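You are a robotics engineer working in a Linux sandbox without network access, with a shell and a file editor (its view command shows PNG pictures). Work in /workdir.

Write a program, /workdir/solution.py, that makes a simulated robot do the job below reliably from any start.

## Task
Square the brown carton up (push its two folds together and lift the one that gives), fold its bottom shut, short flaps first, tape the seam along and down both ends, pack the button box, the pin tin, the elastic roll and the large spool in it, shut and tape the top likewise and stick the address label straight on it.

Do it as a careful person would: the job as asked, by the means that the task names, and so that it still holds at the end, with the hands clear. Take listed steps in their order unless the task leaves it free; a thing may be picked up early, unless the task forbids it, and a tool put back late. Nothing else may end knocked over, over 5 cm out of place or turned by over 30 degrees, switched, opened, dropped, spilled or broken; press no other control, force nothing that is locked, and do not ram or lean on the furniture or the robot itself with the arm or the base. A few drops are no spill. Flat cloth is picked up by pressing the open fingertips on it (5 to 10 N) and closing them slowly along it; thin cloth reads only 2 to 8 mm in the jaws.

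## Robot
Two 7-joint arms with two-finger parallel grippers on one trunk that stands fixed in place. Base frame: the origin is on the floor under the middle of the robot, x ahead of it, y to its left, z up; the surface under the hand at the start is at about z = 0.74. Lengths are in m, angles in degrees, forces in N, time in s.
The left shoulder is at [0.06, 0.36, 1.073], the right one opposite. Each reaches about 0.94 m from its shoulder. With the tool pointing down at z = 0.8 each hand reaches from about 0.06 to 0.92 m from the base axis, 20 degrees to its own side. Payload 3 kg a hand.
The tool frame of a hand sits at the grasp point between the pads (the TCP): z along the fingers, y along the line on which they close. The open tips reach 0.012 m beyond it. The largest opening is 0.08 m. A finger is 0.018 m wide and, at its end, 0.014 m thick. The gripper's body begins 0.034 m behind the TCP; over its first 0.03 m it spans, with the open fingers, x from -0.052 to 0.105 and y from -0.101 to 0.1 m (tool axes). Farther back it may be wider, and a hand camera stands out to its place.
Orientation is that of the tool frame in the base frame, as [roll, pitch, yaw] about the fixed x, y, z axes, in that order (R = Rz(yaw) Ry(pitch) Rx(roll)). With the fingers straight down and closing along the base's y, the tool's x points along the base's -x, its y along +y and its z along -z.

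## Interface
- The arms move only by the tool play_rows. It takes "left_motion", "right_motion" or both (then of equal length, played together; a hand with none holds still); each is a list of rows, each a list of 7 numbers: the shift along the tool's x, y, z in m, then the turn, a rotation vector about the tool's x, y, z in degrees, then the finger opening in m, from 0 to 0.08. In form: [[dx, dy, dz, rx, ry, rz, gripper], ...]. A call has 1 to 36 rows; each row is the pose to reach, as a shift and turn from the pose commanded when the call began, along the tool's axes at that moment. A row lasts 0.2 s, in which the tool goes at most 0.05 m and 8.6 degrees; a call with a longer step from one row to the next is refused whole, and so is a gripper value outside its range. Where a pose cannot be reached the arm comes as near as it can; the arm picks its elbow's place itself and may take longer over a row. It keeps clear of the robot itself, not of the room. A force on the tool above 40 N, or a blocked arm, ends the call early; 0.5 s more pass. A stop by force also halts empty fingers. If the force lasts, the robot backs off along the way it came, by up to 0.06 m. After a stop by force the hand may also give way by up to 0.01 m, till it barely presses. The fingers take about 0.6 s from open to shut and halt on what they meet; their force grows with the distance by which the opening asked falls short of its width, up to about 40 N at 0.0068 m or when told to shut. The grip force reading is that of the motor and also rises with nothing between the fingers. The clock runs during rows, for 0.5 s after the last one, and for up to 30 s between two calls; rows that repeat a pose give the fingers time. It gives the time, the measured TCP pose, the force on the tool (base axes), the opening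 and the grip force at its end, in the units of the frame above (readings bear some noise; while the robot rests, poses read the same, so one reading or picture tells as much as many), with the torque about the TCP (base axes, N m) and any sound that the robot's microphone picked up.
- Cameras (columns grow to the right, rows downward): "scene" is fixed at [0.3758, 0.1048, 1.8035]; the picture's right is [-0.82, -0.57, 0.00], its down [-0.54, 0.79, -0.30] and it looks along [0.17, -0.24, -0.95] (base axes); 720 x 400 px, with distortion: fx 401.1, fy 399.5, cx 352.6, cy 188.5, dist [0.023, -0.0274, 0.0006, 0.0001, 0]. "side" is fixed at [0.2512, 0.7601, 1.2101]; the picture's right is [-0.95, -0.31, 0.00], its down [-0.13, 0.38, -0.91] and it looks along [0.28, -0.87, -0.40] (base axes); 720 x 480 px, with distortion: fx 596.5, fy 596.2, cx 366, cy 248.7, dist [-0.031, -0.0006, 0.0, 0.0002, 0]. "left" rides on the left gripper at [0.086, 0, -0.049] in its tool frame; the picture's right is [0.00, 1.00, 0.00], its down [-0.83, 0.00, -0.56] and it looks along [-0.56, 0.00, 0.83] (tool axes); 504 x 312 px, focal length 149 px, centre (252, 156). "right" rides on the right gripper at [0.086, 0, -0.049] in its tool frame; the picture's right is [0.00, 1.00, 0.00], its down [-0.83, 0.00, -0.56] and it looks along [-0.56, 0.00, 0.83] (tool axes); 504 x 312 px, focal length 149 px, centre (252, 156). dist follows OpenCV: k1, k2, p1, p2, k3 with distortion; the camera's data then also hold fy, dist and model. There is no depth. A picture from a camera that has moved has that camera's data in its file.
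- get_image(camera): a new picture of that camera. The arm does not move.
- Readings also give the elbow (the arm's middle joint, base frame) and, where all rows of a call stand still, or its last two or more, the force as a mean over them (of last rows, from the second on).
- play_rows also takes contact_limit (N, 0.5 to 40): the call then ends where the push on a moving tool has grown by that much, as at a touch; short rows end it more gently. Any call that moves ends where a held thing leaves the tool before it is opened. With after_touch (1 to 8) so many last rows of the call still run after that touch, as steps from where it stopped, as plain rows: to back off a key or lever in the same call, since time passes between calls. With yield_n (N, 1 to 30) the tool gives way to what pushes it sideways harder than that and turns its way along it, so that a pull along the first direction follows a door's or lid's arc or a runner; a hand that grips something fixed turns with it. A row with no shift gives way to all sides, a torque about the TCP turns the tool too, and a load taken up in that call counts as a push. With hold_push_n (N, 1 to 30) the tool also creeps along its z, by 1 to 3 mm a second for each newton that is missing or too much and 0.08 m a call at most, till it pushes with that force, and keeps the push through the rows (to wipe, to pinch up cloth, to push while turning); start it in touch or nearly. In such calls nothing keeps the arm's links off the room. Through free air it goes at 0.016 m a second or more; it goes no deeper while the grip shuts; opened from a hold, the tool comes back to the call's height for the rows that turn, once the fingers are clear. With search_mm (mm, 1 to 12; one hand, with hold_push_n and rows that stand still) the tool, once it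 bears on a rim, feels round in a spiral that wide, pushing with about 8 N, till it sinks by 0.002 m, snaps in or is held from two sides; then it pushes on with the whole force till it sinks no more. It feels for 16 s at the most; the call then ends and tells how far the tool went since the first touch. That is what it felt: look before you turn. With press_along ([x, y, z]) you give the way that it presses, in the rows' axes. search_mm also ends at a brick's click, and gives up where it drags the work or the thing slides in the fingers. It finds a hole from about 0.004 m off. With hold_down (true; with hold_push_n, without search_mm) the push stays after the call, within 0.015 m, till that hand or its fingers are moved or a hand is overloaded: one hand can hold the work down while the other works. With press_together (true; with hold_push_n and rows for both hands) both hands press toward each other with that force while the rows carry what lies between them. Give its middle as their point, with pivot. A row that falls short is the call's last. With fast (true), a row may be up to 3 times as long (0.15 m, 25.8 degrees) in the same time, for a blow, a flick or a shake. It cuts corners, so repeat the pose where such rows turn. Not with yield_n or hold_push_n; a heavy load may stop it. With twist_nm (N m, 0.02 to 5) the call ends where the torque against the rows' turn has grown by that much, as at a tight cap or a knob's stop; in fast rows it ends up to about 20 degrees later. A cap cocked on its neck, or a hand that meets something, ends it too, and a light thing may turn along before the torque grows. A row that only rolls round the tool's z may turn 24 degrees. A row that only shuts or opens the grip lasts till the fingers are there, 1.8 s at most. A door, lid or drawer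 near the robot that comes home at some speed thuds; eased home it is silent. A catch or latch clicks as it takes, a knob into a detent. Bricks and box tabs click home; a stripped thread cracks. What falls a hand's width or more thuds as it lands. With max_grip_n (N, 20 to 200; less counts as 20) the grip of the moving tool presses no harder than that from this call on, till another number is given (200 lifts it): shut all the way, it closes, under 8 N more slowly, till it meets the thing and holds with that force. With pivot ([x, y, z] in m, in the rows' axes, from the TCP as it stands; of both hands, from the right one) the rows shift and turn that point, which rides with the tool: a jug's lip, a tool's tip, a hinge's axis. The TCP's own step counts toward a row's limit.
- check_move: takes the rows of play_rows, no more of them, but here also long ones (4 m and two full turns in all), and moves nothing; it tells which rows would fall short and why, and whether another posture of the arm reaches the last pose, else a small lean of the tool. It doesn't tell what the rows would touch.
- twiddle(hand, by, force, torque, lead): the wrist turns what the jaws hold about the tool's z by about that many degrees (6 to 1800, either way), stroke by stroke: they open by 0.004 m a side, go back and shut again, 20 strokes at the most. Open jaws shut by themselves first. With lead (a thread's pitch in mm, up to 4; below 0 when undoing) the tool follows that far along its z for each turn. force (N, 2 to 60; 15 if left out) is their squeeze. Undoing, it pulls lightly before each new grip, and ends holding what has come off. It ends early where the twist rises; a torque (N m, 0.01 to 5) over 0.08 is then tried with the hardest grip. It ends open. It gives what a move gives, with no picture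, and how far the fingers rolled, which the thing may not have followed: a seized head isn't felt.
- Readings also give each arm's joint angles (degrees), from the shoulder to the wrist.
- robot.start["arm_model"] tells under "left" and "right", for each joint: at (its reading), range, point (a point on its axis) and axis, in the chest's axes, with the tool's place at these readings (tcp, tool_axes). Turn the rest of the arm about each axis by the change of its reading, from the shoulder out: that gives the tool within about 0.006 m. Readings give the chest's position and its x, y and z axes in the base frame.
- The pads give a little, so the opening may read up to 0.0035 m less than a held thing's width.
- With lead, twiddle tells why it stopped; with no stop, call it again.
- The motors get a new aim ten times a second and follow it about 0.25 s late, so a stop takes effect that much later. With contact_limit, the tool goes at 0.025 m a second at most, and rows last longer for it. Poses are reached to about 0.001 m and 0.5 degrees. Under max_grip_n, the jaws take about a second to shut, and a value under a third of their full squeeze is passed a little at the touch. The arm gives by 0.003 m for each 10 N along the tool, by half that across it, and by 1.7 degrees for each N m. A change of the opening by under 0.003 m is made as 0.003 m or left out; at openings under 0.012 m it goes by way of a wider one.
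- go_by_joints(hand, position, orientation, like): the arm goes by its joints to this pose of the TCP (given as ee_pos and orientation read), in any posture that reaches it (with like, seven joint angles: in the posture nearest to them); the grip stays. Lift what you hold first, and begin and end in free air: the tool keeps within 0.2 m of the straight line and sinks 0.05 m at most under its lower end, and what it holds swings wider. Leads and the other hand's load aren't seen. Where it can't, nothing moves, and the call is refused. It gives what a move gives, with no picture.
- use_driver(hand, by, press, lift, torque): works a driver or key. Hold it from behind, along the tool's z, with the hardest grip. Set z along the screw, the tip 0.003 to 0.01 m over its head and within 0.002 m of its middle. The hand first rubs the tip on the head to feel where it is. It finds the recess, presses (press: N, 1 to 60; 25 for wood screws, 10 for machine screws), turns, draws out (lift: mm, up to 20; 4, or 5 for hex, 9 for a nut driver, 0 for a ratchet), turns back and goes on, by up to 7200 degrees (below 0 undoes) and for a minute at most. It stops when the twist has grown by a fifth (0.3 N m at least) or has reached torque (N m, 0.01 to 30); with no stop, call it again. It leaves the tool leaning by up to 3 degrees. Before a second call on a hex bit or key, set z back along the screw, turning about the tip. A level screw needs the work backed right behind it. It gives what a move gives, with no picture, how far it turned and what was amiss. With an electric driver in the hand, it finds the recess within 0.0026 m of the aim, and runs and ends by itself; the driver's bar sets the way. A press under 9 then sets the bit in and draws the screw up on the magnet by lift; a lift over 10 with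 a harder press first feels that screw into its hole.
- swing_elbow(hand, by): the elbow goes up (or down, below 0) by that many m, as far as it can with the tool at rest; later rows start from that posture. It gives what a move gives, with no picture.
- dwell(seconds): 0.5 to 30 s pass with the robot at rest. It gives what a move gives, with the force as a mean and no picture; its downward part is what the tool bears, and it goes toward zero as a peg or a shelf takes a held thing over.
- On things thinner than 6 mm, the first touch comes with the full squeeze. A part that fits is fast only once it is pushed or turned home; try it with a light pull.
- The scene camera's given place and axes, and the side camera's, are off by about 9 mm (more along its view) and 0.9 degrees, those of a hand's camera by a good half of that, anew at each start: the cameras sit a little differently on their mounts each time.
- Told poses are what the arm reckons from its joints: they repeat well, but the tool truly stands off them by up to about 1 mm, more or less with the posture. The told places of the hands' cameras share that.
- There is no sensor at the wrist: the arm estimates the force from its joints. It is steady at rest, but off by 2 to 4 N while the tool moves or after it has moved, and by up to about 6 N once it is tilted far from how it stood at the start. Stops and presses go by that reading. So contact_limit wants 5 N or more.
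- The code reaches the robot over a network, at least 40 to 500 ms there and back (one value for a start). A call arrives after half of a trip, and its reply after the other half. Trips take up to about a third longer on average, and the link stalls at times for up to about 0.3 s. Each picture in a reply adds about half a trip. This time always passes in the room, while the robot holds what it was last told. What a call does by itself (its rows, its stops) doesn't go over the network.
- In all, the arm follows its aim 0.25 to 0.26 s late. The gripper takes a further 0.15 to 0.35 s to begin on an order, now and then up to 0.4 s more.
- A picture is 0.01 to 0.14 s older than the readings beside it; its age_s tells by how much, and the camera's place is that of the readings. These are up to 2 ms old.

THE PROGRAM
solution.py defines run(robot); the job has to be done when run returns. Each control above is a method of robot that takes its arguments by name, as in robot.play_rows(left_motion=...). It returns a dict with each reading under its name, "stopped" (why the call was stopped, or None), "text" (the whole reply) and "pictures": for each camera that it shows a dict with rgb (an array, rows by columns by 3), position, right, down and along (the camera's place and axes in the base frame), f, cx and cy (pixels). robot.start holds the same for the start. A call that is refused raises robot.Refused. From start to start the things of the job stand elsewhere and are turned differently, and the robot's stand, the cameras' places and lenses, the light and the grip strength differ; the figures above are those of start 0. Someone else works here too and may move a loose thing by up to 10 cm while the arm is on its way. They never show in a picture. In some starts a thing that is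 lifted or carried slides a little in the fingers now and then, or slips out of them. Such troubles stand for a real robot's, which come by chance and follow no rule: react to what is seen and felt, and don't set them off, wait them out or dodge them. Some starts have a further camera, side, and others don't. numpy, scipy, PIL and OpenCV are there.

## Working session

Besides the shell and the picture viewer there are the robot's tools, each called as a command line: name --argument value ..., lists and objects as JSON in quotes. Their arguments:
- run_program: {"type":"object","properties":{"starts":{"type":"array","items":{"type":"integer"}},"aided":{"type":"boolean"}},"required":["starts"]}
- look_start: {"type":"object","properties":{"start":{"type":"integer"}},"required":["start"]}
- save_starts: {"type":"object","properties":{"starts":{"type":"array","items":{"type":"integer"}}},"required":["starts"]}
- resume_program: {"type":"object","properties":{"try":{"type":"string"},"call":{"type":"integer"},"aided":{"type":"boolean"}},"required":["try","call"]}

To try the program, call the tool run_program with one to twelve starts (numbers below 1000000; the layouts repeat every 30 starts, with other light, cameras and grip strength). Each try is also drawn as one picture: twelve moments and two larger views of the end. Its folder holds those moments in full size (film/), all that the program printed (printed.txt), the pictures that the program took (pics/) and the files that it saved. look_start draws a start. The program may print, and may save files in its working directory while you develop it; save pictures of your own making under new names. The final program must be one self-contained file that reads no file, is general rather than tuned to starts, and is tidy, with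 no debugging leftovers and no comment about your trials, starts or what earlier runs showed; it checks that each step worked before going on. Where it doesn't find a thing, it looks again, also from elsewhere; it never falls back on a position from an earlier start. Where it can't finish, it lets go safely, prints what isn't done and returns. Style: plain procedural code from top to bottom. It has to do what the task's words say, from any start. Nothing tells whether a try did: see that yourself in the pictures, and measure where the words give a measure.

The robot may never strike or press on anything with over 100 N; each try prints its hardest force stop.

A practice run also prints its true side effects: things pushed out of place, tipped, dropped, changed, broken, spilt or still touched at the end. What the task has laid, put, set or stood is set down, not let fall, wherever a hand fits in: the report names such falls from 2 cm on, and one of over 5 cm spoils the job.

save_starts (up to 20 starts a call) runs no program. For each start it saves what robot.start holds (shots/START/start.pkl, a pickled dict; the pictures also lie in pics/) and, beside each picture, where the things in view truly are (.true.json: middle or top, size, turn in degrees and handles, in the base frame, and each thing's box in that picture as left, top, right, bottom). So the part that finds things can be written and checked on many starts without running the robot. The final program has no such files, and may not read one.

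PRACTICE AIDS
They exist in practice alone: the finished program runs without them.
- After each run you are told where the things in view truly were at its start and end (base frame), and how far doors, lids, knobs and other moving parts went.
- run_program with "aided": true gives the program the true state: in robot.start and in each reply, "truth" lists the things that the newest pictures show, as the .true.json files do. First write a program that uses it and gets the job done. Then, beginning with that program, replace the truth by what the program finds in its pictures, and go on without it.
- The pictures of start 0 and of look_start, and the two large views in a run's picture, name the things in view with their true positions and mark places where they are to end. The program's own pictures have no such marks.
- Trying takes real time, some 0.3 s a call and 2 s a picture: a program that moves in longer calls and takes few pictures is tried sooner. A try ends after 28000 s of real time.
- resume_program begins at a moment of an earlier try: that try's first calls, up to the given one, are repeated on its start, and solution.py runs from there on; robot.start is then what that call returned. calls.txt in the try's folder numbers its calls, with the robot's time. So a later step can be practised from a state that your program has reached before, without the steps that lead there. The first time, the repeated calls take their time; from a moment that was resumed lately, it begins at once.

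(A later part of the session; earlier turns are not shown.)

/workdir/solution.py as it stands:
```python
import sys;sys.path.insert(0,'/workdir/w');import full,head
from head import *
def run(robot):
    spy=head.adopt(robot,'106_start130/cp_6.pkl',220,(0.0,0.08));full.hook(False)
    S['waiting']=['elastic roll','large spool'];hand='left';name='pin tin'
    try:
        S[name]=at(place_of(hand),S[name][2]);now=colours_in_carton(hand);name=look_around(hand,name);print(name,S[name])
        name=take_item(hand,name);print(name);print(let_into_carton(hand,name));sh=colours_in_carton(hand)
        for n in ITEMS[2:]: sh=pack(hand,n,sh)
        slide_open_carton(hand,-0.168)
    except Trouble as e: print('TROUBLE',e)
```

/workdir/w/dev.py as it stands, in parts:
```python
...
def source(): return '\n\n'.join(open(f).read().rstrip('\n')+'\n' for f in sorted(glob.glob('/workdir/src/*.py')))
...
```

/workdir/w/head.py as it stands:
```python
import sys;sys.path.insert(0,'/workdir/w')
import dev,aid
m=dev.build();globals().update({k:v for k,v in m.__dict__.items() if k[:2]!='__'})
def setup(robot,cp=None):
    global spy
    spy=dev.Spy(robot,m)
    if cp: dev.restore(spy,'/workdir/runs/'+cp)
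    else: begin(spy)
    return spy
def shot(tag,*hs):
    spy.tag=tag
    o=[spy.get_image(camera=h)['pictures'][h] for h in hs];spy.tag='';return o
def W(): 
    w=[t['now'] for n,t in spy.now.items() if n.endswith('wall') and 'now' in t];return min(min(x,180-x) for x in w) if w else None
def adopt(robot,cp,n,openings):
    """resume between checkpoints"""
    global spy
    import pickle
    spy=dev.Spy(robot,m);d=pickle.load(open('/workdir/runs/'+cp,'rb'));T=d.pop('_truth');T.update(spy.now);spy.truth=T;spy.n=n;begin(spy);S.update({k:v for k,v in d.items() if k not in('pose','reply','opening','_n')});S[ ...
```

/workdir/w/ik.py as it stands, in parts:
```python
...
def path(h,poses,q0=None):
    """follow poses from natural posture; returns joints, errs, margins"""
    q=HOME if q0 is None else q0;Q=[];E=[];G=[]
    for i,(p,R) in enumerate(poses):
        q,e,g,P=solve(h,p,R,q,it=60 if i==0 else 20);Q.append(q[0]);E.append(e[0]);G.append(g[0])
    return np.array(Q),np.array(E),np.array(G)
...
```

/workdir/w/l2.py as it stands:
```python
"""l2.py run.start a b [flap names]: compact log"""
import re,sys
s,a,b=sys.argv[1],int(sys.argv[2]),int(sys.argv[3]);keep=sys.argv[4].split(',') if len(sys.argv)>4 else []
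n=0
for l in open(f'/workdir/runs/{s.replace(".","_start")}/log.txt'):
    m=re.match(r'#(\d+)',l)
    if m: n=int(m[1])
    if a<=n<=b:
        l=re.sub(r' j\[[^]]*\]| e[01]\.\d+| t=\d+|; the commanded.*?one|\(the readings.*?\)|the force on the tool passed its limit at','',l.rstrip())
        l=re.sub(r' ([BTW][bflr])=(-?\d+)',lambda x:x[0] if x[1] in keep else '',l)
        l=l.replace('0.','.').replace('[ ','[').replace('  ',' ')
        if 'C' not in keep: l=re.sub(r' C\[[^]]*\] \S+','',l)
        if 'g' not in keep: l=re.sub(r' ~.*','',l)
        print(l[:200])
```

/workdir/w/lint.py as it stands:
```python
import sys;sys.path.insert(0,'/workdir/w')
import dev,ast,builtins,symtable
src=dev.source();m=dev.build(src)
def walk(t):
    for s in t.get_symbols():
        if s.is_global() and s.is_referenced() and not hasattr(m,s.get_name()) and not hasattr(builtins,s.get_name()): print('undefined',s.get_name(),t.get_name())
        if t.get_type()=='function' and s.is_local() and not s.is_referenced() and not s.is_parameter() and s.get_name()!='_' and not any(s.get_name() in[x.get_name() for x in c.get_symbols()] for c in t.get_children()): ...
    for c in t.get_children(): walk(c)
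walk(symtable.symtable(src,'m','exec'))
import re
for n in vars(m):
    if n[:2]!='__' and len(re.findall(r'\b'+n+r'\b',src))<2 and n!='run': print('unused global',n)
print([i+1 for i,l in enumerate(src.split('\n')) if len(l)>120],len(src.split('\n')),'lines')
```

```bash
cd /workdir; python w/l2.py 107.130 220 270 | cut -c1-220 | tail -70
```

```text
#221 colours_in_carton:1663 L[.426 -.044 .96 ] F[1 -1 0] w2.6
#222 colours_in_carton:1664 L[.485 -.158 .996] F[0 -2 -1] w8.0
#223 colours_in_carton:1664 L[.49 -.169 1. ] F[0 0 -1] w8.0
#225 colours_in_carton:1666 L[.49 .031 1. ] F[-1 1 0] w8.0
#226 look_around:957 L[.49 .031 1. ] F[-1 1 0] w8.0
#227 view_from:953 L[.438 -.043 1.06 ] F[0 0 0] w8.0
#229 view_from:953 L[.507 .096 1.06 ] F[0 -1 -2] w8.0
  FIT pin tin find [ .413 -.039 18.913] s=.24 err=-.6,-6.7,-3.1°
  FIT tin on its edge find [.415 -.029 -3.48 ] s=.30 err=?
  FIT tin on its end find [.412 -.017 11.406] s=.31 err=?
#231 view_from:953 L[.478 -.163 1.06 ] F[-1 2 -1] w8.0
  FIT pin tin find [ .413 -.039 18.551] s=.16 err=-.7,-6.7,-3.4°
  FIT tin on its edge find [.415 -.029 -3.52 ] s=.20 err=?
  FIT tin on its end find [.413 -.016 8.638] s=.20 err=?
#233 view_from:953 L[.408 .106 .98 ] F[-1 0 1] w8.0
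#235 view_from:953 L[.538 .126 .98 ] F[2 0 -2] w8.0
  FIT pin tin find [.414 -.031 -.199] s=.47 err=-.2,1.4,-4.2°
  FIT tin on its edge find [ .414 -.026 183.587] s=.54 err=?
  FIT tin on its end find [.414 -.017 3.718] s=.55 err=?
#237 rest:839 L[.421 .17 1.08 ] F[0 -1 -1] w8.0
#238 reach:239 L[.42 .17 1.081] F[1 0 1] w8.0
#239 swing_round:1238 R[.358 -.17 .961] F[-1 -1 -2] w5.0
#240 swing_round:1239 R[.359 -.171 .901] F[-2 0 0] w5.0
#241 swing_round:1240 R[.358 -.171 .901] F[-1 1 0] w3.2/26
#242 swing_round:1243 R[.359 -.26 .901] F[-1 1 -1] w3.2/25
#243 swing_round:1244 R[.359 -.26 .901] F[0 1 -1] w4.2
#244 swing_round:1245 R[.359 -.26 .961] F[0 -1 -2] w4.2
#245 rest:839 L[.421 .081 1.08 ] F[-1 1 -1] w8.0 R[.42 -.6 1.081] F[-1 0 -2] w8.0
#246 reach:239 L[.421 .08 1.08 ] F[0 0 -1] w8.0
#247 reach:239 R[.42 -.6 1.08] F[-1 0 -1] w8.0
  FIT carton spot_carton [.46 -.261 .356] s=.59 err=-.1,-.7,.4°
#250 reach:239 L[.419 -.017 .923] F[0 -1 -2] w8.0
#251 close_in:984 L[.419 -.016 .923] F[0 -1 -2] w8.0
  FIT tin on its end still_there [.42 -.029 4.236] s=.54 err=?
#253 look_around:957 L[.42 -.016 1.001] F[1 0 -1] w8.0
#254 view_from:953 L[.438 -.028 1.055] F[0 -1 -1] w8.0
#255 view_from:953 L[.438 -.029 1.061] F[-2 -1 -2] w8.0
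#257 view_from:953 L[.509 .111 1.06 ] F[-1 0 -2] w8.0
  FIT pin tin find [ .414  -.044 -176.011] s=.32 err=-.3,-12.2,-.0°
  FIT tin on its edge find [.413 -.031 5.636] s=.44 err=?
  FIT tin on its end find [ .412 -.024 -28.503] s=.29 err=?
#259 reach:239 L[.425 -.03 .911] F[0 -1 -1] w8.0
#260 close_in:984 L[.424 -.029 .911] F[0 -1 0] w8.0
  FIT tin on its edge still_there [.414 -.031 3.753] s=.65 err=?
#262 close_in:984 L[.404 -.032 .827] F[-2 0 1] w8.0
#263 close_in:984 L[.402 -.032 .821] F[1 -1 -1] w8.0
  FIT tin on its edge still_there [.411 -.031 4.799] s=.71 err=?
#265 grip_item:1610 L[.399 -.032 .806] F[0 -1 1] w45.2
#266 grip_item:1611 L[.399 -.032 .776] F[-1 -2 0] w4.2
#267 grip_item:1612 L[.398 -.031 .776] F[-1 1 2] w19.7/18
#268 let_into_carton:1641 L[.399 -.032 .796] F[-1 1 0] w19.7/19
#269 let_into_carton:1642 L[.398 -.031 .886] F[-3 -1 1] w12.8 !! stopped in row 5 (left hand): the held thing left the tool
```

```bash
cd /workdir; cat src/70_pack.py
```

```text
# ---------------------------------------------------------------- packing

RIM = TABLE + UPRIGHT

# Each item's width in the jaws, its height, where it is gripped (behind its middle and below its top),
# and the grip's pose in the carton.
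PACKING = {"button box": (0.048, 0.024, (0.012, 0.001), vec(0.046, 0.012, 0)),
           "box on its edge": (0.024, 0.048, (0.012, 0.008), vec(0.046, 0.012, 0)),
           "box on its end": (0.024, 0.07, (0.005, 0.012), vec(0.046, 0.012, 0)),
           "pin tin": (0.044, 0.02, (0.012, 0.0005), vec(-0.046, 0.014, -180)),
           "tin on its edge": (0.02, 0.044, (0.012, 0.008), vec(-0.046, 0.014, -180)),
           "tin on its end": (0.02, 0.06, (0.005, 0.012), vec(-0.046, 0.014, -180)),
           "elastic roll": (0.054, 0.024, (0, 0.001), vec(-0.002, -0.022, -45)),
           "roll on its rim": (0.024, 0.054, (0, 0.018), vec(-0.002, -0.022, 0)),
           "large spool": (0.04, 0.056, (0, 0.006), vec(-0.002, 0.029, -45)),
           "fallen spool": (0.056, 0.04, (0, 0.008), vec(0.003, 0.012, 0))}

# Each item's colour, and the least share of the carton's floor that it covers.
SHOWS = {"button box": ("blue", 0.03), "pin tin": ("yellow", 0.01), "elastic roll": ("grey", 0.03),
         "large spool": ("grey", 0.03)}


def spread_long_flaps():
    """Bends both long flaps far out and down, so that they stay level and a hand can come down to the rim.

    The fingertips roll on the flaps without sliding, which keeps the light carton in its place.
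    """
    def pose(angle, gap=0.0, rise=0.0):
        yaw, poses = S["carton"][2], {}
        radius = np.interp(angle, (15, 45, 75, 105, 156), (0.053, 0.0485, 0.0452, 0.044, 0.051))
        for hand in HANDS:
            outward = SIDE[hand] * heading(yaw + 90)
            R = rot(heading(yaw), -SIDE[hand] * 15) @ down(yaw - SIDE[hand] * 90)
            poses[hand] = on_flap(at(S["carton"], RIM + rise) + outward * HALF_SHORT, -outward, angle, radius, R, gap)
        return poses

    for _ in range(3):
        both([pose(0, -0.05, 0.12), pose(0, 0.012, 0.04)])
        both([pose(0, 0.012)], step=0.015)
        if not both([pose(a) for a in np.linspace(0, 156, 24)], step=0.008, hold=15, may_stop=True):
            both([pose(a) for a in np.linspace(156, 80, 10)] + [pose(80, 0.02, 0.1)], step=0.02)
        if flap_angles(see_carton(carton(UPRIGHT, -87, 0)), UPRIGHT, -87, 0, Y).max() < -50:
            return
    raise Trouble("the long flaps do not stay spread")


def raise_long_flap(side, lying):
    """Stands a long flap up again from the angle at which it lies, turning it between the right fingers."""
    hinge, yaw = placed(vec(0.03, side * (HALF_SHORT - 0.004), UPRIGHT), S["carton"]), S["carton"][2]

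    def way(angle):
        return rot(heading(yaw), side * angle) @ Z

    def gap(angle, lean):
        return 0.025 * np.tan(np.radians(lean - angle))

    def pose(angle, lean, depth):
        """The flap's edge on the outer finger, depth from its tip; angle and lean count inwards from the upright."""
        p = hinge + FLAP * way(angle) + (TIP - depth) * way(lean) + gap(angle, lean) / 2 * way(lean + 90)
        return p, rot(heading(yaw), side * lean) @ down(yaw)

    lean = np.clip(lying + 55, -38, 0)
    over = pose(lying, lean, -0.1)
    move(right=[(at(over[0], 1.0), None, 0.066), over, pose(lying, lean, -0.015)])
    go("right", *pose(lying, lean, 0.026), step=0.012)
    go("right", opening=min(gap(lying, lean) + CARD, 0.066), hold=2)
    move(right=[pose(lean - np.degrees(np.arctan((g - CARD) / 0.025)), lean, 0.023) + (g,)
                for g in np.arange(0.013, min(gap(lying, lean), 0.064), 0.004)[::-1]], step=0.003)
    go("right", *pose(lean, lean, 0.021), 0.0, step=0.004, hold=3)
    if 0.001 < width("right") < 0.008:
        move(right=[pose(a, a, 0.021) for a in np.linspace(lean, 28, 7)[1:]], turn=5, hold=20, may_stop=True)
        move(right=[pose(a, a, 0.021) for a in (15, 0, -12)])
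        lean = -12
    go("right", opening=0.04, hold=2)
    go("right", *pose(lean, lean, -0.08))


def clearance(p, R, opening, points):
    """How far the fingers, the body and the camera of a hand stay from these points."""
    q = (points - p) @ R
    q[:, 1] = abs(q[:, 1])
    parts = (((0, opening / 2 + 0.01, -0.012), (0.01, 0.01, 0.024)), ((-0.012, 0, -0.066), (0.04, 0.1, 0.03)),
             ((0.07, 0, -0.066), (0.04, 0.022, 0.03)))
    return min((abs(q - middle) - half).max(1).min() for middle, half in parts)


def open_top():
    return placed(grid(HALF_LONG, HALF_SHORT + FLAP, UPRIGHT, 21), S["carton"])


def item_grip(hand, name, rise):
    """The hand rise over its grip on an item, turned, leant and opened so that it clears everything around."""
    size, height, (behind, below) = PACKING[name][:3]
    around = np.vstack([placed(grid(0.07, 0.06, LABEL_HEIGHT, 15) + 0.014 * X, S["label"]), open_top(),
                        *map(outline, S["waiting"])])
    first = wrap(SIDE[hand] * S[name][2] + 45, 180) - 45
    yaws = (-45, -90, 0, -135, 45) if name in ROUND else [yaw for yaw in (first, first - 180) if yaw < 80]
    grips = [(at(S[name] - behind * heading(yaw), TABLE + BOARD - sunk(name) + height - below),
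              rot(heading(yaw), lean) @ down(yaw), size + play)
             for play in (0.02, 0.013, 0.008) for lean in (0, 8, -8) for yaw in SIDE[hand] * np.array(yaws)]
    p, R, opening = max(grips, key=lambda grip: min(0.001, clearance(*grip, around)))
    return p + rise * Z, R, opening


def see_open_carton(hand):
    """Updates the pose of the carton that this hand packs, and leaves it room for that."""
    see_carton(carton(UPRIGHT, -87, 0))
    if hand == "right":
        go("left", ASIDE)


def slide_open_carton(hand, y):
    rest(*HANDS)
    swing_round(UPRIGHT, vec(S["carton"][0], y, S["carton"][2]), -X)
    see_open_carton(hand)


def make_room(hand, name):
    """Slides the carton aside where an item has come to lie too near it for the hand."""
    x, y, _ = S["carton"]
    asides = [aside for aside in y - np.sign(S[name][1] - y) * vec(0.09, 0.07, 0.05, 0.03)
              if aside > S["right limit"] + 0.095 and within_reach(hand, (x + max(PACKING[name][3][0], 0), aside))]
    if asides and clearance(*item_grip(hand, name, 0), open_top()) < -0.004:
        slide_open_carton(hand, asides[0])


def grip_item(hand, name):
    """Comes down on an item and grips it lightly. Tells whether it is held; if not, the fingers are clear again."""
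    go(hand, *item_grip(hand, name, 0.03), step=0.012, hold=2, may_stop=True)
    if not go(hand, *item_grip(hand, name, 0), step=0.006, hold=1, contact_limit=8, may_stop=True):
        go(hand, opening=0.0, hold=6, max_grip_n=20)
        if abs(width(hand) - PACKING[name][0]) < 0.007:
            S["picked"][hand] = S["pose"][hand]
            return True
        go(hand, opening=item_grip(hand, name, 0)[2], hold=4)
    shift(hand, 0.1 * Z)
    return False


def take_item(hand, name):
    """Finds an item and grips it. Tells as what it was found, or None if the fingers do not get round it."""
    for _ in range(2):
        make_room(hand, name)
        name = close_in(hand, name, lambda name, rise: item_grip(hand, name, rise)[:2], (0.135, 0.045))
        if grip_item(hand, name):
            return name
        name = find_any_form([look(hand)], name, S[name], 0.04, GOOD) or name
        see_open_carton(hand)
    return None


def let_into_carton(hand, name):
    """Carries the held item over the carton and lets it in, as low as the hand can go; else it takes it back."""
    size, height, _, goal = PACKING[name]
    goal, carry = goal * (1, SIDE[hand], SIDE[hand]), RIM + 0.04 + height

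    def over_carton(share, z, aside=0.0):
        return at(placed(at(goal * share, 0), S["carton"]) + aside * Y, z), down(S["carton"][2] + goal[2])

    shift(hand, 0.02 * Z, step=0.006)
    move(**{hand: [(at(place_of(hand), carry), None), over_carton(0.7, carry, 0.2), over_carton(0.7, carry)]},
         step=0.025)
    move(**{hand: [over_carton(0.7, RIM + 0.015), over_carton(1, RIM - 0.01)]}, step=0.012)
    for limit in (7, 12):
        go(hand, *over_carton(1, RIM - 0.04), step=0.003, contact_limit=limit, may_stop=True)
        if place_of(hand)[2] < RIM - 0.0325:
            break
    if place_of(hand)[2] - height > TABLE + 0.056:
        move(**{hand: [(at(place_of(hand), carry), None), (at(S["picked"][hand][0], carry), None)]}, step=0.025)
        put_back(hand)
        see_open_carton(hand)
        return False
    del S["picked"][hand]
    go(hand, opening=size + 0.006, hold=4, max_grip_n=200)
    move(**{hand: [over_carton(0.7, RIM + 0.015), over_carton(0.7, RIM + 0.055)]}, step=0.025)
    return True


def colours_in_carton(hand):
    """Looks into the carton from above and tells how much of its floor shows each colour."""
    over = placed(vec(0.03, 0, 0.26), S["carton"])
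    go(hand, at(place_of(hand), 0.96), may_stop=True)
    go(hand, over, down(S["carton"][2]), 0.08, may_stop=True)
    view = look(hand)
    shift(hand, 0.2 * Y)
    floor = project(view, placed(grid(HALF_LONG - 0.006, HALF_SHORT - 0.006, 0.025, 40), S["carton"]))
    return {colour: np.mean(sample(view["maps"][map_of(colour)], floor) > 0) for colour in COLOURS}


def pack(hand, item, before):
    """Puts an item in the carton, or leaves it waiting. Takes and returns the shares of the colours in there."""
    name, (colour, least) = item, SHOWS[item]
    S["waiting"].remove(item)
    for _ in range(6):
        name = take_item(hand, name)
        if name is None:
            S["waiting"].append(item)
            return before
        try:
            if let_into_carton(hand, name):
                return colours_in_carton(hand)
            continue
        except Lost:
            S["picked"].pop(hand, None)
        S[name] = at(place_of(hand), S[name][2])
        now = colours_in_carton(hand)
        if now[colour] > before.get(colour, 0) + least:
            return now
        name = look_around(hand, name)
    raise Trouble(f"the {name} does not get into the carton")
```

```bash
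cd /workdir; cat w/dev.py | head -40; python w/lint.py | tail -5; cat src/90_run.py
```

```text
"""dev harness: builds the program from src/, logs, saves pictures and state"""
import glob,os,pickle,sys,types,time,numpy as np,cv2
np.set_printoptions(precision=4,suppress=True,linewidth=220)
def source(): return '\n\n'.join(open(f).read().rstrip('\n')+'\n' for f in sorted(glob.glob('/workdir/src/*.py')))
def build(src=None):
    m=types.ModuleType('m');exec(compile(src or source(),'main','exec'),m.__dict__);return m
def log(*a):
    with open('log.txt','a') as f: print(*a,file=f)
class Spy:
    def __init__(s,robot,m,verbose=True):
        s.last={};s.r=robot;s.m=m;s.start=robot.start;s.Refused=robot.Refused;s.n=0;s.truth={};s.tag='';s.verbose=verbose;s.k=0;s.note(robot.start)
    def note(s,r):
        s.now={t['name']:t for t in r.get('truth',[])};s.truth.update(s.now)
    def __getattr__(s,name):
        f=getattr(s.r,name)
        def g(**kw):
            try: r=f(**kw)
            except s.Refused as e: log('   REFUSED',name,kw.get('hand'),str(e)[:300]);raise
            s.n+=1;s.note(r)
            fr=sys._getframe(1);names=[]
            while fr and len(names)<6:
                if fr.f_code.co_filename in('main',) or fr.f_code.co_filename.endswith('solution.py'): names.append((fr.f_code.co_name,fr.f_lineno))
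                fr=fr.f_back
            names=[n for n in names if n[0] not in('move','go','shift','both','touch','wait','look','by_joints','g','<listcomp>')]
            where='%s:%d'%names[0] if names else ''
            if name=='get_image':
                c=kw['camera'];p=dict(r['pictures'][c]);s.k+=1;fn='p%03d_%s_%s'%(s.n,c[0],s.tag or names[0][0])
                cv2.imwrite(fn+'.png',p.pop('rgb')[:,:,::-1]);pickle.dump(dict(pic=p,truth=dict(s.truth),now=list(s.now),hand=c,fix=s.m.S.get('fix'),opening=s.m.S['opening'].get(c),width=s.m.S['reply'].get(c+'_width'),tool=s.m.measured(c) if c in('left','right') else None,mount=s.m.S.get('mount'),state={k:v for k,v in s.m.S.items() if k not in('robot','reply','pose','opening','heard')},keys=list(r)),open(fn+'.pkl','wb'))
            elif 'time' in r and s.verbose:
                hs=[h for h in('left','right') if h+'_motion' in kw or kw.get('hand')==h]
                o=f"#{s.n} t={r['time']:.0f} {where} "
                for h in hs: o+=f"{h[0].upper()}{np.round(r[h+'_ee_pos'],3)} F{np.round(r[h+'_force']).astype(int)} w{r[h+'_width']*1000:.1f}{'/%d'%r[h+'_finger_force'] if r[h+'_finger_force']>3 else ''} j{np.round(r[h+'_joint angles']).astype(int)} e{r[h+'_elbow'][2]:.2f} "
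                ex=[l for l in r['text'].split('\n') if not l.startswith(('stops so far','time','left_','right_','chest','left joints','right joints'))]
                o=' '.join(o.split())
                log(o,('!! '+' | '.join(ex)[:300]) if ex else '',tline(s))
            return r
        return g
def show(spy,tag=''): print(tag,tline(spy))
def tline(spy):
    o=[]
unused yaws item_grip
unused x make_room
unused floor colours_in_carton
unused far peel_label
[] 1933 lines
# ---------------------------------------------------------------- the job

def find_things():
    survey()
    plan_places()


def open_carton():
    rest("left")
    for _ in range(5):
        drag_flat()
        see_carton(THINGS["flat carton"])
        off = S["carton"] - S["flat spot"]
        if np.hypot(*off[:2]) < 0.02 and abs(off[2]) < 3.5:
            break
    else:
        raise Trouble("the flat carton does not slide to its place")
    opened = 0
    for _ in range(3):
        square_up(opened)
        opened = see_tube()
        if opened > 70:
            return
    raise Trouble("the carton does not stay square")


def turn_bottom_up():
    tip_over(HALF_LONG + CARD / 2, (-0.02, 0.042), -25, (0.0735, 0.155, 0.1205))
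    S["carton"] = at(S["carton"], 90)
    see_carton(carton(BOTTOM_UP, 0, 0))


def swing_to(height, short, goal):
    for _ in range(3):
        swing_round(height, goal)
        see_carton(carton(height, 0, short))
        off = S["carton"] - goal
        if np.hypot(*off[:2]) < 0.012 and abs(off[2]) < 6:
            return
    raise Trouble("the carton does not slide to its place")


def fold_shut(height):
    fold_short_flaps(height)
    see_carton(carton(height, 0, 50))
    for _ in range(3):
        crease_short_flaps(height)
        views = see_carton(carton(height, 0, 85))
        if flap_angles(views, height, 0, 85, X).min() >= 78:
            break
    else:
        raise Trouble("the short flaps do not stay down")
    swing_to(height, 85, taping_place(height))
    shut_long_flaps(height)


def tape_shut(height):
    for attempt in range(3):
        if attempt:
            shut_long_flaps(height)
        bring_gun(height)
        whole = False
        try:
            whole = tape_seam(height)
            put_back("right")
        except Lost:
            find_lost_gun()
            take_gun()
            put_back("right")
        del S["gun's place"]
        if seam_is_taped(see_carton(carton(height, 90, 90)), height) and (whole or attempt == 2):
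            if not whole:
                print("The seam is taped, but no strip ran down both ends in one piece.")
            return
    raise Trouble("the tape does not cover the seam")


def turn_upright():
    tip_over(HALF_SHORT + CARD / 2, (-0.02, 0.02), -25, (0.1205, 0.172, 0.104))
    tip_over(HALF_SHORT + CARD / 2, (-0.03, 0.02), -80, (0.104, 0.132, 0.0535))
    see_carton(carton(UPRIGHT, 0, 0))


def pack_all():
    farthest = PACKING["button box"][3]
    if not within_reach("left", S["carton"] + farthest) and within_reach("left", S["pack spot"] + farthest):
        swing_to(UPRIGHT, 0, S["pack spot"])
    spread_long_flaps()
    hand = "left" if within_reach("left", S["carton"] + farthest - 0.005 * X) else "right"
    if hand == "right":
        go("left", ASIDE)
    y, shares = S["carton"][1], {}
    for name in ITEMS * 2:
        if name in S["waiting"]:
            shares = pack(hand, name, shares)
    if S["waiting"]:
        raise Trouble(f"the fingers do not get round the {S['waiting'][0]}")
    if abs(S["carton"][1] - y) > 0.03:
        slide_open_carton(hand, y)


def stand_flaps_up():
    angles = vec(-87, -87)
    for _ in range(6):
        angles = flap_angles(see_carton(carton(UPRIGHT, angles, 0)), UPRIGHT, angles, 0, Y)
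        if angles.min() > -30:
            return swing_to(UPRIGHT, 0, at(S["spot"], 90))
        go("left", ASIDE)
        which = int(angles[1] <= -30)
        raise_long_flap(1 - 2 * which, angles[which])
        angles[which] = -12
    raise Trouble("the long flaps do not stand up")


def stick_label():
    take_label()
    lay_label()
    if not label_is_straight(see_carton(carton(UPRIGHT, 90, 90))):
        raise Trouble("the label is not to be seen lying straight on the carton")


def let_go():
    """Sets down what the hands hold, opens them and lifts them clear."""
    if S["lifted"]:
        move(**{hand: (place_of(hand) - 0.15 * Z, None) for hand in HANDS}, step=0.004, contact_limit=8, may_stop=True)
        move(**{hand: (place_of(hand) + 0.04 * SIDE[hand] * Y, None) for hand in HANDS}, step=0.005, may_stop=True)
    for hand in HANDS:
        if hand not in S["picked"]:
            go(hand, opening=max(width(hand), 0.03), hold=3, may_stop=True)
        go(hand, at(place_of(hand), max(place_of(hand)[2], 1.03)), step=0.02, may_stop=True)
    for hand in list(S["picked"]):
        go(hand, at(S["picked"][hand][0], 1.0), S["picked"][hand][1], step=0.02)
        put_back(hand)


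STEPS = (("finding the things", find_things),
         ("squaring the carton up", open_carton),
         ("turning it bottom up", turn_bottom_up),
         ("folding its bottom shut", lambda: fold_shut(BOTTOM_UP)),
         ("taping its bottom", lambda: tape_shut(BOTTOM_UP)),
         ("turning it upright", turn_upright),
         ("packing", pack_all),
         ("standing its flaps up", stand_flaps_up),
         ("folding its top shut", lambda: fold_shut(UPRIGHT)),
         ("taping its top", lambda: tape_shut(UPRIGHT)),
         ("labelling", stick_label))


def run(robot):
    begin(robot)
    for done, (_, step) in enumerate(STEPS):
        try:
            step()
        except (Trouble, robot.Refused) as trouble:
            print(f"Stopped: {trouble}. Not done: {', '.join(name for name, _ in STEPS[done:])}.")
            try:
                let_go()
            except (Trouble, robot.Refused) as trouble:
                print(f"The hands could not be cleared: {trouble}.")
            return
```

```bash
cd /workdir; cp -r src old/src_108; cat > w/mk.py <<'E'
import sys;sys.path.insert(0,'/workdir/w');import dev
open('/workdir/solution.py','w').write(dev.source())
E
python w/mk.py; python -c "
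import ast;s=open('solution.py').read();ast.parse(s);print(len(s.split('\n')))"; head -30 solution.py; grep -n "open(\|pickle\|truth\|print(" solution.py
```

```text
1933
"""Set up a flat carton, tape its bottom, pack four notions in it, tape its top and label it."""
import re

import cv2
import numpy as np
from scipy.optimize import least_squares
from scipy.spatial.transform import Rotation

X, Y, Z = np.eye(3)
HANDS = ("left", "right")
SIDE = {"left": 1, "right": -1}

TABLE = 0.74
TIP = 0.012                      # the fingertips reach this far beyond the TCP
HALF_LONG, HALF_SHORT = 0.102, 0.072   # from the carton's middle to the mid-planes of its walls
WALL, FLAP, CARD = 0.101, 0.07, 0.0035
UPRIGHT, BOTTOM_UP = 0.105, 0.172      # the height of the long flaps' hinges, either way up
HOME = (0, 5, 0, 125, 0, 50, 0)          # joint angles with the elbow up and the tool down
ASIDE = np.array([0.42, 0.45, 1.1])      # where the left hand leaves the whole table to the right one

# The robot, its last reply, the poses and openings last commanded, and what has been found so far.
S = {}


class Trouble(Exception):
    """A step did not work."""


class Lost(Trouble):
    """What a hand held has left its fingers."""
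1845:                print("The seam is taped, but no strip ran down both ends in one piece.")
1927:            print(f"Stopped: {trouble}. Not done: {', '.join(name for name, _ in STEPS[done:])}.")
1931:                print(f"The hands could not be cleared: {trouble}.")
```

run_program --starts '[140,141,142,143,144,145,146,147,148,149,150,151]'

```text
start 140: the program ran to its end; ended at 918 s after 469 calls; force stops 0; side effects: button box was let fall 4 cm into its place; pin tin was let fall 4 cm into its place; elastic roll was let fall 4 cm into its place; picture: runs/108_start140/film.png
truly, at the start (base frame, m): brown carton middle [0.48, -0.15, 0.742], turned -90.0 degrees; button box middle [0.508, 0.112, 0.76], turned 168.0 degrees; brown carton inside top [0.435, -0.15, 0.813], turned -90.0 degrees; pin tin middle [0.408, 0.138, 0.758], turned 160.0 degrees; elastic roll middle [0.486, 0.026, 0.76], turned 165.0 degrees; large spool middle [0.386, 0.053, 0.776], turned 165.0 degrees; address label middle [0.619, 0.07, 0.815], turned -90.0 degrees; brown carton back wall middle [0.48, -0.29, 0.751], turned to 178.0 degrees (shut 90.0, open 0.0); brown carton back top flap middle [0.566, -0.29, 0.751], turned to 0.0 degrees (shut 90.0, open 0.0); brown carton back bottom flap middle [0.394, -0.29, 0.751], turned to 0.0 degrees (shut 90.0, open 0.0); brown carton left wall middle [0.48, -0.12, 0.748], turned to 2.0 degrees (shut 90.0, open 0.0); brown carton front top flap middle [0.566, -0.15, 0.742], turned to 0.0 degrees (shut 90.0, open 0.0); brown carton front bottom flap middle [0.394, -0.15, 0.742], turned to 0.0 degrees (shut 90.0, open 0.0); brown carton left top flap middle [0.562, -0.12, 0.748], turned to 0.0 degrees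 (shut 90.0, open 0.0); grey cardigan middle [0.645, 0.309, 0.768], its own corners (two of the hem, then the upper outer ends) [[0.653, 0.383, 0.743], [0.715, 0.23, 0.743], [0.644, 0.255, 0.745], [0.588, 0.311, 0.742]], the middle of its top edge [0.702, 0.337, 0.742], 16% lying open; brown carton left bottom flap middle [0.398, -0.12, 0.748], turned to 0.0 degrees (shut 90.0, open 0.0)
truly, at the end (base frame, m): brown carton middle [0.519, -0.128, 0.792], turned 14.0 degrees; button box middle [0.59, -0.17, 0.759], turned -165.0 degrees; brown carton inside top [0.537, -0.198, 0.748], turned 14.0 degrees; pin tin middle [0.475, -0.199, 0.757], turned -165.0 degrees; elastic roll middle [0.541, -0.221, 0.755], turned 133.0 degrees; large spool middle [0.529, -0.175, 0.771], turned 180.0 degrees; address label middle [0.537, -0.2, 0.845], turned -76.0 degrees; red tape gun middle [0.511, -0.52, 0.769], turned 9.0 degrees; notions board middle [0.447, 0.082, 0.744], turned 165.0 degrees; label feeder middle [0.645, 0.07, 0.777], turned -90.0 degrees; grey cardigan middle [0.645, 0.309, 0.768], its own corners (two of the hem, then the upper outer ends) [[0.653, 0.383, 0.743], [0.715, 0.23, 0.743], [0.644, 0.255, 0.745], [0.588, 0.311, 0.742]], the middle of its top edge [0.702, 0.337, 0.742], 16% lying open; brown carton front top flap middle [0.528, -0.163, 0.843], turned to 90.3 degrees (shut 90.0, open 0.0); brown carton back top flap middle [0.546, -0.233, 0.843], turned to 90.2 degrees (shut 90.0, open 0.0); orange shorts middle [0.625, -0.744, 0.782], its own corners (two of the hem, then the upper outer ends) [[0.577, -0.717, 0.741], [0.612, -0.801, 0.741], [0.663, -0.769, 0.744], [0.662, -0.719, 0.741]], the middle of its top edge [0.699, -0.725, 0.742], 19%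 lying open; brown carton back wall middle [0.555, -0.267, 0.792], turned to 90.3 degrees (shut 90.0, open 0.0); brown carton left top flap middle [0.473, -0.214, 0.839], turned to 89.9 degrees (shut 90.0, open 0.0)
truly, parts that move: brown carton back wall turns from 90 (shut) to 0 (open) degrees: 178 at the start, 45 to 178 on the way, 90.3 at the end; brown carton back top flap turns from 90 (shut) to 0 (open) degrees: 0 at the start, -151.1 to 90.4 on the way, 90.2 at the end; brown carton back bottom flap turns from 90 (shut) to 0 (open) degrees: 0 at the start, -0.5 to 90.4 on the way, 90 at the end; brown carton left wall turns from 90 (shut) to 0 (open) degrees: 2 at the start, 2 to 135 on the way, 89.7 at the end; brown carton front top flap turns from 90 (shut) to 0 (open) degrees: 0 at the start, -153.9 to 90.4 on the way, 90.3 at the end; brown carton front bottom flap turns from 90 (shut) to 0 (open) degrees: 0 at the start, -0.2 to 90.3 on the way, 90 at the end; brown carton left top flap turns from 90 (shut) to 0 (open) degrees: 0 at the start, 0 to 145.7 on the way, 89.9 at the end; brown carton left bottom flap turns from 90 (shut) to 0 (open) degrees: 0 at the start, 0 to 150.3 on the way, 89.7 at the end

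start 141: the program ran to its end; ended at 1187 s after 522 calls; force stops 0; side effects: button box was let fall 3 cm into its place; pin tin was let fall 2 cm into its place; elastic roll was let fall 3 cm into its place; picture: runs/108_start141/film.png
truly, at the start (base frame, m): brown carton middle [0.609, -0.282, 0.742], turned -71.0 degrees; button box middle [0.496, 0.052, 0.76], turned -87.0 degrees; brown carton inside top [0.566, -0.296, 0.813], turned -71.0 degrees; pin tin middle [0.496, -0.052, 0.758], turned -95.0 degrees; elastic roll middle [0.584, 0.052, 0.76], turned -90.0 degrees; large spool middle [0.584, -0.052, 0.776], turned -90.0 degrees; address label middle [0.7, -0.041, 0.815], turned -78.0 degrees; notions board middle [0.54, 0.0, 0.744], turned -90.0 degrees; brown carton back bottom flap middle [0.572, -0.442, 0.751], turned to 0.0 degrees (shut 90.0, open 0.0); brown carton front bottom flap middle [0.527, -0.31, 0.742], turned to 0.0 degrees (shut 90.0, open 0.0); brown carton left bottom flap middle [0.521, -0.28, 0.748], turned to 0.0 degrees (shut 90.0, open 0.0); label feeder middle [0.725, -0.035, 0.777], turned -78.0 degrees; brown carton back wall middle [0.654, -0.414, 0.751], turned to 178.0 degrees (shut 90.0, open 0.0); brown carton left wall middle [0.599, -0.253, 0.748], turned to 2.0 degrees (shut 90.0, open 0.0); grey cardigan middle [0.745, 0.209, 0.768], its own corners (two of the hem, then the upper outer ends) [[0.753, 0.283, 0.743], [0.815, 0.13, 0.743], [0.744, 0.155, 0.745], [0.688, 0.211, 0.742]], the middle of its top edge [0.803, 0.237, 0.742], 16% lying open; brown carton back top flap middle [0.736, -0.386, 0.751], turned to 0.0 degrees (shut 90.0, open 0.0)
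truly, at the end (base frame, m): brown carton middle [0.595, -0.207, 0.792], turned 2.0 degrees; button box middle [0.656, -0.296, 0.759], turned -178.0 degrees; brown carton inside top [0.598, -0.279, 0.748], turned 2.0 degrees; pin tin middle [0.543, -0.298, 0.757], turned 1.0 degrees; elastic roll middle [0.595, -0.259, 0.755], turned -132.0 degrees; large spool middle [0.595, -0.315, 0.771], turned -91.0 degrees; address label middle [0.607, -0.279, 0.845], turned -87.0 degrees; red tape gun middle [0.629, -0.649, 0.769], turned 5.0 degrees; notions board middle [0.54, 0.0, 0.744], turned -90.0 degrees; label feeder middle [0.726, -0.036, 0.777], turned -78.0 degrees; brown carton front top flap middle [0.597, -0.243, 0.843], turned to 90.3 degrees (shut 90.0, open 0.0); brown carton back top flap middle [0.602, -0.315, 0.843], turned to 90.2 degrees (shut 90.0, open 0.0); grey cardigan middle [0.745, 0.209, 0.768], its own corners (two of the hem, then the upper outer ends) [[0.753, 0.283, 0.743], [0.815, 0.13, 0.743], [0.744, 0.155, 0.745], [0.688, 0.211, 0.742]], the middle of its top edge [0.803, 0.237, 0.742], 16% lying open; brown carton back wall middle [0.604, -0.351, 0.792], turned to 91.1 degrees (shut 90.0, open 0.0); orange shorts middle [0.725, -0.844, 0.782], its own corners (two of the hem, then the upper outer ends) [[0.677, -0.817, 0.741], [0.712, -0.901, 0.741], [0.764, -0.869, 0.744], [0.762, -0.819, 0.741]], the middle of its top edge [0.799, -0.825, 0.742], 19% lying open; brown carton left top flap middle [0.533, -0.281, 0.839], turned to 90.0 degrees (shut 90.0, open 0.0)
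truly, parts that move: brown carton back bottom flap turns from 90 (shut) to 0 (open) degrees: 0 at the start, -0.6 to 90.4 on the way, 90 at the end; brown carton front bottom flap turns from 90 (shut) to 0 (open) degrees: 0 at the start, -0.1 to 90.4 on the way, 90 at the end; brown carton left bottom flap turns from 90 (shut) to 0 (open) degrees: 0 at the start, 0 to 148.1 on the way, 89.7 at the end; brown carton back wall turns from 90 (shut) to 0 (open) degrees: 178 at the start, 45 to 178 on the way, 91.1 at the end; brown carton left wall turns from 90 (shut) to 0 (open) degrees: 2 at the start, 2 to 135 on the way, 88.9 at the end; brown carton back top flap turns from 90 (shut) to 0 (open) degrees: 0 at the start, -151.9 to 90.3 on the way, 90.2 at the end; brown carton left top flap turns from 90 (shut) to 0 (open) degrees: 0 at the start, 0 to 146.1 on the way, 90 at the end; brown carton front top flap turns from 90 (shut) to 0 (open) degrees: 0 at the start, -152.3 to 90.3 on the way, 90.3 at the end

start 142: the program ran to its end; ended at 1044 s after 478 calls; force stops 0; side effects: button box was let fall 4 cm into its place; pin tin was let fall 4 cm into its place; elastic roll was let fall 4 cm into its place; picture: runs/108_start142/film.png
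truly, at the start (base frame, m): brown carton middle [0.544, -0.264, 0.742], turned -103.0 degrees; button box middle [0.446, 0.052, 0.76], turned -87.0 degrees; brown carton inside top [0.501, -0.254, 0.813], turned -103.0 degrees; pin tin middle [0.446, -0.052, 0.758], turned -95.0 degrees; elastic roll middle [0.534, 0.052, 0.76], turned -90.0 degrees; large spool middle [0.534, -0.052, 0.776], turned -90.0 degrees; address label middle [0.701, 0.018, 0.815], turned -118.0 degrees; notions board middle [0.49, 0.0, 0.744], turned -90.0 degrees; brown carton back wall middle [0.513, -0.401, 0.751], turned to 178.0 degrees (shut 90.0, open 0.0); brown carton right wall middle [0.506, -0.43, 0.744], turned to 2.0 degrees (shut 90.0, open 0.0); brown carton back top flap middle [0.597, -0.42, 0.751], turned to 0.0 degrees (shut 90.0, open 0.0); brown carton right top flap middle [0.587, -0.448, 0.744], turned to -0.0 degrees (shut 90.0, open 0.0); brown carton back bottom flap middle [0.429, -0.382, 0.751], turned to 0.0 degrees (shut 90.0, open 0.0); label feeder middle [0.724, 0.006, 0.777], turned -118.0 degrees; brown carton right bottom flap middle [0.426, -0.412, 0.744], turned to -0.0 degrees (shut 90.0, open 0.0); grey cardigan middle [0.695, 0.209, 0.768], its own corners (two of the hem, then the upper outer ends) [[0.703, 0.283, 0.743], [0.765, 0.13, 0.743], [0.694, 0.154, 0.745], [0.638, 0.211, 0.742]], the middle of its top edge [0.753, 0.236, 0.742], 16% lying open
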